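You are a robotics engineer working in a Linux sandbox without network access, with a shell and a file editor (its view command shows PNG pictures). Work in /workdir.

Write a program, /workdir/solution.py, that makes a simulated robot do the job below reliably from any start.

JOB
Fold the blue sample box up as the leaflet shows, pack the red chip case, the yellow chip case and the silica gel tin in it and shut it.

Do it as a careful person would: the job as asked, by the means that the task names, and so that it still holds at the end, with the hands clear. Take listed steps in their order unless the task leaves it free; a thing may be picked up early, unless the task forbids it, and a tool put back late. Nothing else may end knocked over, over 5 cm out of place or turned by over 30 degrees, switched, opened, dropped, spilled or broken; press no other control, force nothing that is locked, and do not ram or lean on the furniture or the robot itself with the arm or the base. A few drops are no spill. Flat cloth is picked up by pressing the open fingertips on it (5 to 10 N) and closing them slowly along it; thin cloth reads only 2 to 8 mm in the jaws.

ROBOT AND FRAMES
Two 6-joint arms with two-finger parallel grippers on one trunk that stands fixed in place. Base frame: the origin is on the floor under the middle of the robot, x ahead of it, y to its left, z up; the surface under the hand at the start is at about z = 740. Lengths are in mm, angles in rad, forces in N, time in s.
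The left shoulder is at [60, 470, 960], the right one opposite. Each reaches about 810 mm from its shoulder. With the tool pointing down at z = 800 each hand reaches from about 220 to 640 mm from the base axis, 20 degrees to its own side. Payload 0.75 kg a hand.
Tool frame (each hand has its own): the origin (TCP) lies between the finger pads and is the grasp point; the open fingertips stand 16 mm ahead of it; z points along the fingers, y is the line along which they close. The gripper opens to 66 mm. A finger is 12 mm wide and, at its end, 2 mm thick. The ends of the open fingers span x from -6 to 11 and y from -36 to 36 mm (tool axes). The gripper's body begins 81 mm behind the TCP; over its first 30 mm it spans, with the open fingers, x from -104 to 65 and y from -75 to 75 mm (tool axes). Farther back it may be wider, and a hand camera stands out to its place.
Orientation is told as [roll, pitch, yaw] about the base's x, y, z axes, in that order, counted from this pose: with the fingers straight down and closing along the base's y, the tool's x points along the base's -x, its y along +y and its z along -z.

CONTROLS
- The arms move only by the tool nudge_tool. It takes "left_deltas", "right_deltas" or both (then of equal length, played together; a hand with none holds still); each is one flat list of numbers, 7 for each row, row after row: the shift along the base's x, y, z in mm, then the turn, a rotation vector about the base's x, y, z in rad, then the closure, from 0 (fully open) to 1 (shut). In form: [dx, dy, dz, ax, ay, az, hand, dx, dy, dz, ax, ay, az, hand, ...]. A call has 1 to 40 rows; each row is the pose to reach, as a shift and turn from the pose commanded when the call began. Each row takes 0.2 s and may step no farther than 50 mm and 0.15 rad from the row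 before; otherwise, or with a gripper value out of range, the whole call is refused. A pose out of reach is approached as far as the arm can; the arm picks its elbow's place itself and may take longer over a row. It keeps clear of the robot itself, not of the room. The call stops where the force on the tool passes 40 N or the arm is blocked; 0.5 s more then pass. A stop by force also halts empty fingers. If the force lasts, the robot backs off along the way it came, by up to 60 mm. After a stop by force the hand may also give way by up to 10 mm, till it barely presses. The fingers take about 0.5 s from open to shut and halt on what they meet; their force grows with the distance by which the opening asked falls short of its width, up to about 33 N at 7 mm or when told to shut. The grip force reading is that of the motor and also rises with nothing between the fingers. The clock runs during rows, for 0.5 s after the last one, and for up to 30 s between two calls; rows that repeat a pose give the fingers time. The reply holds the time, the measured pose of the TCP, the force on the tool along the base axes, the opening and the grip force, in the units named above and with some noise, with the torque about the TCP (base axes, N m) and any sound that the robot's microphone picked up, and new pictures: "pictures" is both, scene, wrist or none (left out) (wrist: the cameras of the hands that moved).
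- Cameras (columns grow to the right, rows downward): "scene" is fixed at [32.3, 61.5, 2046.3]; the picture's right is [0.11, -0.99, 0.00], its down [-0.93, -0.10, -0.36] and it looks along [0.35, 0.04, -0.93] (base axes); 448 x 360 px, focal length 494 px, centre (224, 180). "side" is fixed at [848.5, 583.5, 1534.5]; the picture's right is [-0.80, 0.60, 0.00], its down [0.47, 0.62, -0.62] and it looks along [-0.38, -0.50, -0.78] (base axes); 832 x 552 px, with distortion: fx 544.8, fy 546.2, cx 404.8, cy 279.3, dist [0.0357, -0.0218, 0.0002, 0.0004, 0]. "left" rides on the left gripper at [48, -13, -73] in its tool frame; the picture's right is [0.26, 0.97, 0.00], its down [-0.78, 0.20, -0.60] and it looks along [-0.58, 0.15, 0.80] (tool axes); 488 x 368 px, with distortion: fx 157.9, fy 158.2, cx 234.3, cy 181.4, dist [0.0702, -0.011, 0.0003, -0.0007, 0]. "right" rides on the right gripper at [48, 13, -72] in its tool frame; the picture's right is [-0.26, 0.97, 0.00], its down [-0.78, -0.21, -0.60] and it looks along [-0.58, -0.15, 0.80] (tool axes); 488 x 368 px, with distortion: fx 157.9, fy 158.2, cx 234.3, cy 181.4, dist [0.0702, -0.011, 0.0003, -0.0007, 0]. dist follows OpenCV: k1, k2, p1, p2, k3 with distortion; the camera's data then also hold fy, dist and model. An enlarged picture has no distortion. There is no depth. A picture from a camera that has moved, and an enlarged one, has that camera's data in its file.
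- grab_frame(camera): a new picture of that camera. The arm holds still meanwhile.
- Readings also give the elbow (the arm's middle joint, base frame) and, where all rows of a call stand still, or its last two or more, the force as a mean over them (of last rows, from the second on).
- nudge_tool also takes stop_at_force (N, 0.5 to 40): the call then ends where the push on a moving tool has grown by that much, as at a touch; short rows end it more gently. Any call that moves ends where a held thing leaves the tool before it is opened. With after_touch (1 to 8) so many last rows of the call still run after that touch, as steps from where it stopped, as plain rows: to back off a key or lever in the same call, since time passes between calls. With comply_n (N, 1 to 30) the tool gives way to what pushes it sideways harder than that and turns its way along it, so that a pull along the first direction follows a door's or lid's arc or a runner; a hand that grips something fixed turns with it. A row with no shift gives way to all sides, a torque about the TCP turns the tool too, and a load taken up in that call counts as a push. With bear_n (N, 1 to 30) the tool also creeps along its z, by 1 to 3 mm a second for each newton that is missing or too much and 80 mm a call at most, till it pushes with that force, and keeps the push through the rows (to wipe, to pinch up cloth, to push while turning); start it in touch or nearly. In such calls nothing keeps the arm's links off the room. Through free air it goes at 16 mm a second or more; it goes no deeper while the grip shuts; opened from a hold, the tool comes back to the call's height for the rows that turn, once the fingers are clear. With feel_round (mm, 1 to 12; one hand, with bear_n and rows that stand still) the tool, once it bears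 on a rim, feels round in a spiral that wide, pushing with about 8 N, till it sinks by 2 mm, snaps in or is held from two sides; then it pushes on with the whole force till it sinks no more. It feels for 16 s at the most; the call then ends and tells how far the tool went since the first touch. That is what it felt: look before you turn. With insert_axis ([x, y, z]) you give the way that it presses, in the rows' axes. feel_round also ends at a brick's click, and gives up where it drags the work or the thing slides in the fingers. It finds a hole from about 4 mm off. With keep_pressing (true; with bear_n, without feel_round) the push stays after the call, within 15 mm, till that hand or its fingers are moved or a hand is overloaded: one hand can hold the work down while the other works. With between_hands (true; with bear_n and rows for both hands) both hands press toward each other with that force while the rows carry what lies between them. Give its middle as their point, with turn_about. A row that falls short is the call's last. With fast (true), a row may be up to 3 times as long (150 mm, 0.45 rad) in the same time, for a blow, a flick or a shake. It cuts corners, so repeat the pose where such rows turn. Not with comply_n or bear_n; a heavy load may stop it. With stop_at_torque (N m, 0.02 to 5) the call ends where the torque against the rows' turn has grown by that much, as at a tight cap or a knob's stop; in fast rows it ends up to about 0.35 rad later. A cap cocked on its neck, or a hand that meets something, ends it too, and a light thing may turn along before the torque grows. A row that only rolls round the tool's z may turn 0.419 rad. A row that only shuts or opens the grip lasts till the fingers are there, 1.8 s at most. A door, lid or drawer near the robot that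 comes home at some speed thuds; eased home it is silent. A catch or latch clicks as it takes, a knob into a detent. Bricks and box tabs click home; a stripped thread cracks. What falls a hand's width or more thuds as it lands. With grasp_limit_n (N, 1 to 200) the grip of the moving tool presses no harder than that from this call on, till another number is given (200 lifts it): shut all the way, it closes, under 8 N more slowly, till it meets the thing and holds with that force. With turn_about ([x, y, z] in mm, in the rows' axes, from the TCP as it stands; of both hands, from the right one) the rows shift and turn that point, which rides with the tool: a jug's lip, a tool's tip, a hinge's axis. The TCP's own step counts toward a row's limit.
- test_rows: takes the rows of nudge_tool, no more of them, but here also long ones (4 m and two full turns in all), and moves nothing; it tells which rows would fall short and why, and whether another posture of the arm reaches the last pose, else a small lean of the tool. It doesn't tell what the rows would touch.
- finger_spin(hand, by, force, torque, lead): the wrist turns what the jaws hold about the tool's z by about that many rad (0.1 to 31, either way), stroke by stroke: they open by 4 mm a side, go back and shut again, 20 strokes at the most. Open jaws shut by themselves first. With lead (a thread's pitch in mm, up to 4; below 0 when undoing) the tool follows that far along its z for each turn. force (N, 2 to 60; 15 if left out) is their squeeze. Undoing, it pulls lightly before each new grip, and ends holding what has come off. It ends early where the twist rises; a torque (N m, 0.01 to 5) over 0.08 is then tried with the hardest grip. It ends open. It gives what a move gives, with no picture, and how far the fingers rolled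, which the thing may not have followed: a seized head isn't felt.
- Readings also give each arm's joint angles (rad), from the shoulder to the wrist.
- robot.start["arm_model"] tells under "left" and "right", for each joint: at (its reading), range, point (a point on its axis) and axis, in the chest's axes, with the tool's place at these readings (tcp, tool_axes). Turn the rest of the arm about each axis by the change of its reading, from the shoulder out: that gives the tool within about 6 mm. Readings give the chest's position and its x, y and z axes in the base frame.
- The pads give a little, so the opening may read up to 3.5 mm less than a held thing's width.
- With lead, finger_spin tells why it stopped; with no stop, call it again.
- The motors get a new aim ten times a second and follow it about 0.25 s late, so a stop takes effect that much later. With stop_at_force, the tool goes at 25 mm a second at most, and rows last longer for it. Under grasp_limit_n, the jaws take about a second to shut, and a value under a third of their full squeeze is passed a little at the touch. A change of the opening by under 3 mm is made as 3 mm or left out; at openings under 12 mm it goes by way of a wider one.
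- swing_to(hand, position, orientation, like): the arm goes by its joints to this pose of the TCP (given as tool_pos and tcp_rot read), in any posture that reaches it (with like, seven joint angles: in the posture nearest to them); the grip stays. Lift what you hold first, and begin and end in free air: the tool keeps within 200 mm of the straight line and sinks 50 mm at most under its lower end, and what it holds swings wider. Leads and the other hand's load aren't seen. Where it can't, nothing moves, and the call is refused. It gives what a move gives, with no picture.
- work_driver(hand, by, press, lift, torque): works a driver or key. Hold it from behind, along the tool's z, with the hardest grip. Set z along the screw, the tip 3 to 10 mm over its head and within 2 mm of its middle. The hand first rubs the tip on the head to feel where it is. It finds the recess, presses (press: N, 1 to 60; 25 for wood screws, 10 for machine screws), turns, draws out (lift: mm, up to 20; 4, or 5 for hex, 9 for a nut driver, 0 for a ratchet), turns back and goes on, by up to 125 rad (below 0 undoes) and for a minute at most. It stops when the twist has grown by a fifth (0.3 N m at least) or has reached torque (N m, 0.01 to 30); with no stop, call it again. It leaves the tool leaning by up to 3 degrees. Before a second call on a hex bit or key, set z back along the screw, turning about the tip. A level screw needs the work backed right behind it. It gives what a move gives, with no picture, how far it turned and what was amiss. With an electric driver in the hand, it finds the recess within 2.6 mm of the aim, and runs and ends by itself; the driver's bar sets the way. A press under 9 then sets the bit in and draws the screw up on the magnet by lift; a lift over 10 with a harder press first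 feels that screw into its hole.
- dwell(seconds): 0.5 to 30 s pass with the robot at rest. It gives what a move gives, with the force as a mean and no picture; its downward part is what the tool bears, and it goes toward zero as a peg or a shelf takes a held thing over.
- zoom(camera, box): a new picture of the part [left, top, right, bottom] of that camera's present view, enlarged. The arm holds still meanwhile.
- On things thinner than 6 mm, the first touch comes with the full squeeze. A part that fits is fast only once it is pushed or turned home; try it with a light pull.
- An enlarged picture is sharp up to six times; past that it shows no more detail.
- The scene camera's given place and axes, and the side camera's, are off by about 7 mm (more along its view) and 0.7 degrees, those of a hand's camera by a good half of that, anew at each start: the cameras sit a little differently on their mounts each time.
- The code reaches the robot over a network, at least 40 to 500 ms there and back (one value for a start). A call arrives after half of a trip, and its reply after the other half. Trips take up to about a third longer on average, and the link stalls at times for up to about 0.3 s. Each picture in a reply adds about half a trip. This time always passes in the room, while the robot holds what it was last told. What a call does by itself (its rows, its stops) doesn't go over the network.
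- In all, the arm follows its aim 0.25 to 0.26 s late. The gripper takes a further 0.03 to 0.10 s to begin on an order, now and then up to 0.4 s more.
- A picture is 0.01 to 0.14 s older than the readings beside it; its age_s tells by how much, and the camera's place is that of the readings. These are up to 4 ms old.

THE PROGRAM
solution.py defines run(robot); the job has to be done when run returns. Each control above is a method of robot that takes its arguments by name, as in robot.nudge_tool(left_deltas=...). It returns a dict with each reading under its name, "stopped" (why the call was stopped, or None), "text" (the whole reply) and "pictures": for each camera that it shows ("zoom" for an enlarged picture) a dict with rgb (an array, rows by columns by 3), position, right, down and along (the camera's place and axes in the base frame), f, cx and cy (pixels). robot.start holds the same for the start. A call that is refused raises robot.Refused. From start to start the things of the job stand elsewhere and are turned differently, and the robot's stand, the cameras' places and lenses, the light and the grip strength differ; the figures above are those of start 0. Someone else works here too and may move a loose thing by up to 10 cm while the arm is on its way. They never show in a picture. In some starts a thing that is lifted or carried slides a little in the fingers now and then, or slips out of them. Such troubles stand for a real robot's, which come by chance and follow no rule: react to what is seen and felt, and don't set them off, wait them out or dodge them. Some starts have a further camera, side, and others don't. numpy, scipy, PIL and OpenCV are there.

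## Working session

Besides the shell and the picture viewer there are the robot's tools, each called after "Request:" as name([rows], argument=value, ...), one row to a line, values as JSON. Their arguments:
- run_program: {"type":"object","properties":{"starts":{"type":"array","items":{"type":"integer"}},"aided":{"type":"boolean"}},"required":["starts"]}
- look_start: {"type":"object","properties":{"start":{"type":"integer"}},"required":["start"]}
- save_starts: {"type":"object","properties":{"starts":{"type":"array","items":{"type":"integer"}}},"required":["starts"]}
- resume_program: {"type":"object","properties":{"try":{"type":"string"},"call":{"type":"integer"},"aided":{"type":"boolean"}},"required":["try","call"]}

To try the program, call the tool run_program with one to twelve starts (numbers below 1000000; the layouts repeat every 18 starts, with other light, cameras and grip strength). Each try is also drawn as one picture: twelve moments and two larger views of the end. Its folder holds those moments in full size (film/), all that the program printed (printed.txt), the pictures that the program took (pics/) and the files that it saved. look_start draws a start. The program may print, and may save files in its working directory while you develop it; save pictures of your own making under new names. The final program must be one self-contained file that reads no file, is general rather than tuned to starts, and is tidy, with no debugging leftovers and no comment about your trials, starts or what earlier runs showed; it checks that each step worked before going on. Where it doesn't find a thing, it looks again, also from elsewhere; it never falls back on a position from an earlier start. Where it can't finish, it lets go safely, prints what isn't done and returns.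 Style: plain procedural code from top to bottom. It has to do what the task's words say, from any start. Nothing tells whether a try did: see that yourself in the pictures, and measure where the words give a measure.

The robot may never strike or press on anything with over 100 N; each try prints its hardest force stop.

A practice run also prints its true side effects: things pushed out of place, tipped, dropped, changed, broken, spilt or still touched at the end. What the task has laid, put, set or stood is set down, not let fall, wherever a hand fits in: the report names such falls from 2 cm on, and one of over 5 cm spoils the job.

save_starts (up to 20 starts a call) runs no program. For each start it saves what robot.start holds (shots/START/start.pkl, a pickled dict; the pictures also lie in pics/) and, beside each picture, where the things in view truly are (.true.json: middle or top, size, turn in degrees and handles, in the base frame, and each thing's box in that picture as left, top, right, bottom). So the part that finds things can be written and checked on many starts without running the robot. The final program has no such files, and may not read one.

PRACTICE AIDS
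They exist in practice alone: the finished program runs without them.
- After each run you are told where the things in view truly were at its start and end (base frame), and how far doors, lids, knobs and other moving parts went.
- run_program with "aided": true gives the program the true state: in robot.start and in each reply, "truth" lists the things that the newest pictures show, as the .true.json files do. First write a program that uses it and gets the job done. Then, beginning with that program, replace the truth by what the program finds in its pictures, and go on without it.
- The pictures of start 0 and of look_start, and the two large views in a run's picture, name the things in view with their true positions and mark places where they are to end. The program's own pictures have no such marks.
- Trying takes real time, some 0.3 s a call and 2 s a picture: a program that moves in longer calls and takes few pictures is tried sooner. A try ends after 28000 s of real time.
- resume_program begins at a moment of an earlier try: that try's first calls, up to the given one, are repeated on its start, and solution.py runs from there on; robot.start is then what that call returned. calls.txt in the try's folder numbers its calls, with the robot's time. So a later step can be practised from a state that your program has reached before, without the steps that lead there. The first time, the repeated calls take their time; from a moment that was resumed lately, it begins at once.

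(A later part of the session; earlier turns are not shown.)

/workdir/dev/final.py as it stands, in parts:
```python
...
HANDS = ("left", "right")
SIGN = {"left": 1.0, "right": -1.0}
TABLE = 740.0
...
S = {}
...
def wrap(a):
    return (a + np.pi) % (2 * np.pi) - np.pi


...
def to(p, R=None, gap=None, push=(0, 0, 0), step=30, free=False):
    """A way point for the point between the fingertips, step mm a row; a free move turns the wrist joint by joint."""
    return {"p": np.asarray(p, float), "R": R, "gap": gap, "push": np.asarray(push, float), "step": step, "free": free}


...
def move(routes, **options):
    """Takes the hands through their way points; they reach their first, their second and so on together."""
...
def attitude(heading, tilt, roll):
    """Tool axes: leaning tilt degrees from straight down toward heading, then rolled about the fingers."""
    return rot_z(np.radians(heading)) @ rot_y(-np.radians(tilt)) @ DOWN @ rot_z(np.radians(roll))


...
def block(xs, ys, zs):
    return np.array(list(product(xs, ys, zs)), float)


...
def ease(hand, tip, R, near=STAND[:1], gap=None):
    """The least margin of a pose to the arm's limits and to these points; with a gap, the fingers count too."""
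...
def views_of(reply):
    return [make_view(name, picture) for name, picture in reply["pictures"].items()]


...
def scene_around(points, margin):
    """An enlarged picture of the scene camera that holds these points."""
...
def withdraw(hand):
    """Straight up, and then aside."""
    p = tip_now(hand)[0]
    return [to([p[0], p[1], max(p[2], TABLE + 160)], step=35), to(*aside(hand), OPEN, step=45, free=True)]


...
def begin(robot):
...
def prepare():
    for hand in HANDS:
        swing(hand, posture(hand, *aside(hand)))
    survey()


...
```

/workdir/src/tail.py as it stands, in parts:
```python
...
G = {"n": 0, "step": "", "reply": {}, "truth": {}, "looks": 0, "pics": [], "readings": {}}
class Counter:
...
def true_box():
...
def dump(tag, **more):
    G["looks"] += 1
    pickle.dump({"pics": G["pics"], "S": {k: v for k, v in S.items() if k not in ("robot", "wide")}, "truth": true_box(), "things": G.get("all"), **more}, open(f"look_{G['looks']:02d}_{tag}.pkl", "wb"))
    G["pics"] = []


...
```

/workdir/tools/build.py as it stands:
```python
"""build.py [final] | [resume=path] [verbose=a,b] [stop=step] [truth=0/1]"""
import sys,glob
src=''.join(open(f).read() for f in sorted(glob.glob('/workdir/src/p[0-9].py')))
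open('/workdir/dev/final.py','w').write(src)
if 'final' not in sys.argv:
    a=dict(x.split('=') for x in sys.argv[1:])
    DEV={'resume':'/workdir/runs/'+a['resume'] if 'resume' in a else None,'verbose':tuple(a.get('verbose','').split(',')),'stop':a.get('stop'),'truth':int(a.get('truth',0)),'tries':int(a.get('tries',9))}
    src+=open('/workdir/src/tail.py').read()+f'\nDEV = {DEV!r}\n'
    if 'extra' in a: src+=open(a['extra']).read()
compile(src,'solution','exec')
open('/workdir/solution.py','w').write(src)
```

View /workdir/view/all.png

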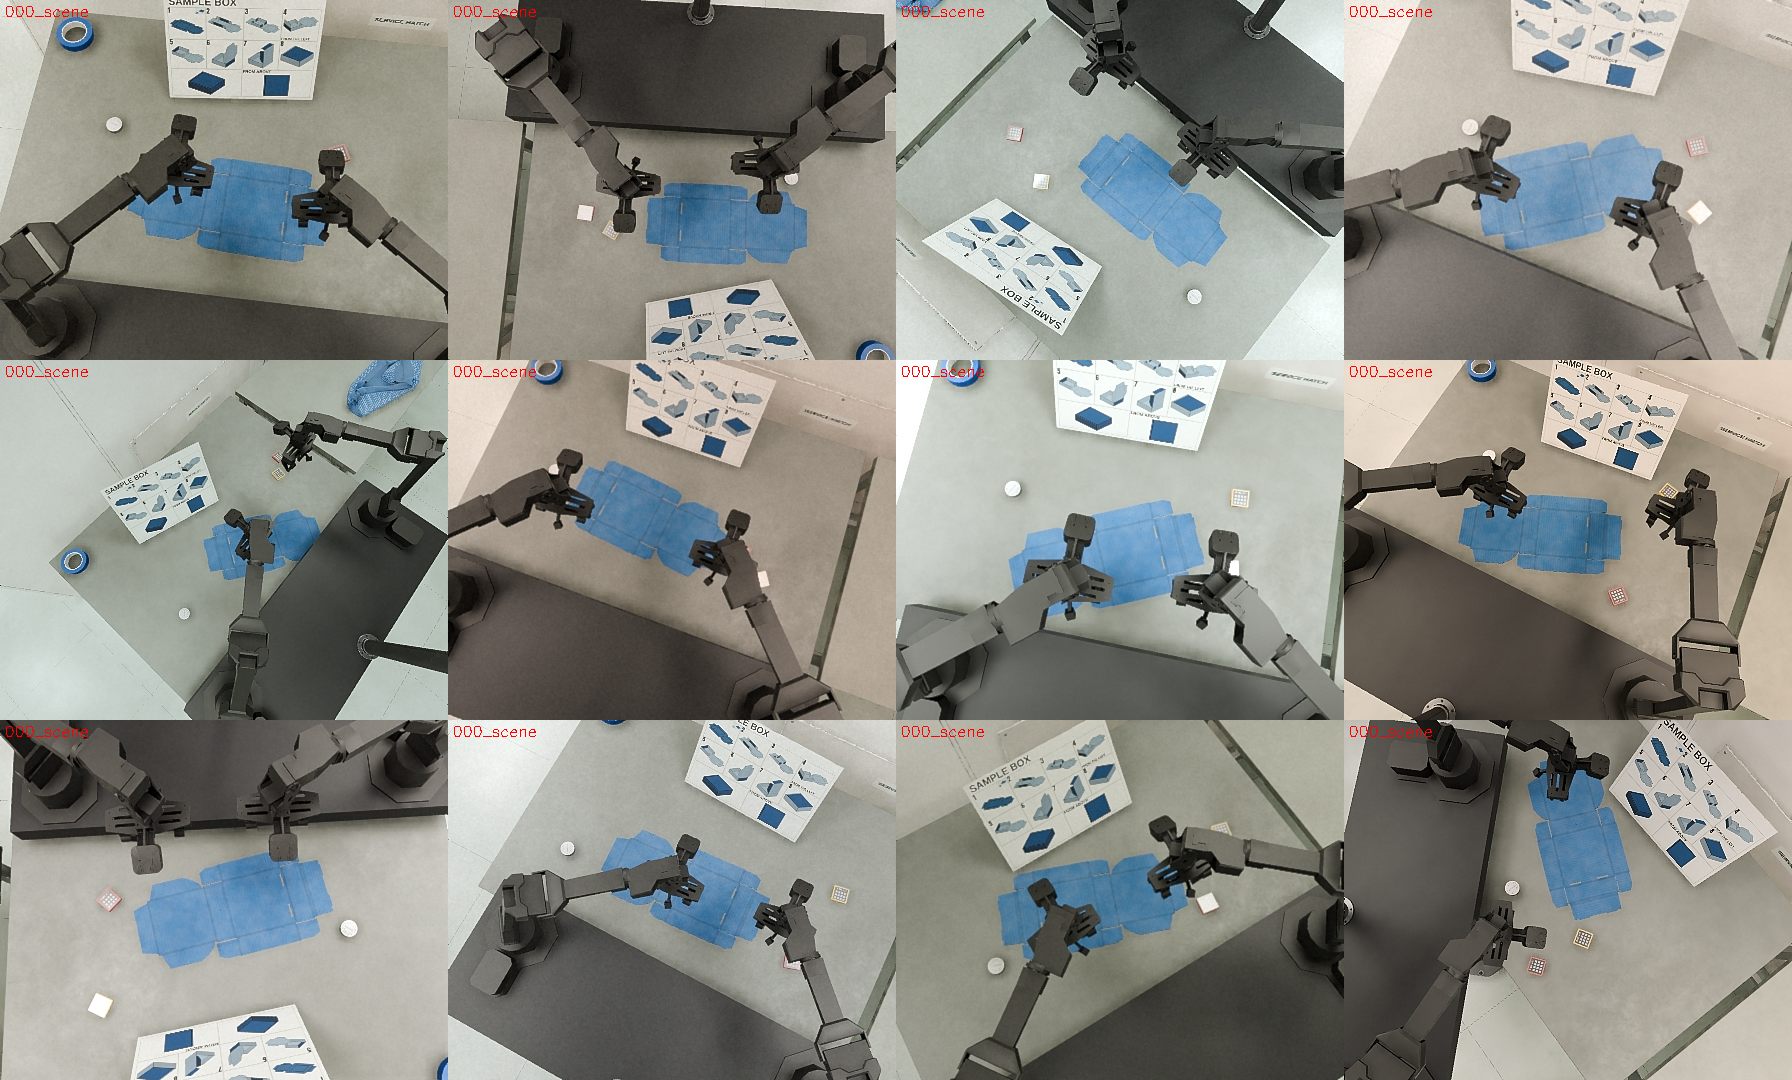

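```bash
cd /workdir
cat > dev/x_collect.py <<'E'

def run(robot):
    G["all"] = {}
    begin(Counter(robot))
    try:
        prepare()
    except Trouble as e:
        print("FAILED", e); dump("survey"); return
    b = true_box(); dump("survey")
    print(" survey err", S["box"][:2] - b[:2], np.degrees(wrap(S["box"][2] - b[2])).round(1), "t", G["readings"]["time"])
    for s in (1, -1):
        scene_around(block((200, 760), (-20 * s, 600 * s), (TABLE,)), 0)
    views_of(move({h: withdraw(h) for h in HANDS}, rest=2, pictures="wrist"))
    move({h: [to([330, 120 * SIGN[h], TABLE + 225], attitude(-70 * SIGN[h], 10, 0), step=45, free=True)] for h in HANDS})
    for s in (1, -1):
        scene_around(block((200, 760), (-20 * s, 600 * s), (TABLE,)), 0)
    move({h: withdraw(h) for h in HANDS})
    for name in ("red chip case", "yellow chip case", "silica gel tin"):
        if name not in G["all"]: print("unseen", name); continue
        x, y, _ = G["all"][name]["centre"]
        h = "left" if y > 100 else "right"
        heading = np.degrees(np.arctan2(y - 470 * SIGN[h], x - 60))
        R = max((attitude(heading, t, r) for t in (5, 15, 25, 35) for r in (0,)), key=lambda R: min(ease(h, np.array([x, y, TABLE + 80]), R), 25) + R[2, 2] * -10)
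        views_of(move({h: [to([x, y, TABLE + 200], R, step=45, free=True), to([x, y, TABLE + 80], step=30)]}, rest=2, pictures="wrist"))
        move({h: withdraw(h)})
    dump("things")
E
python3 tools/build.py extra=dev/x_collect.py && echo ok
```

```text
ok
```

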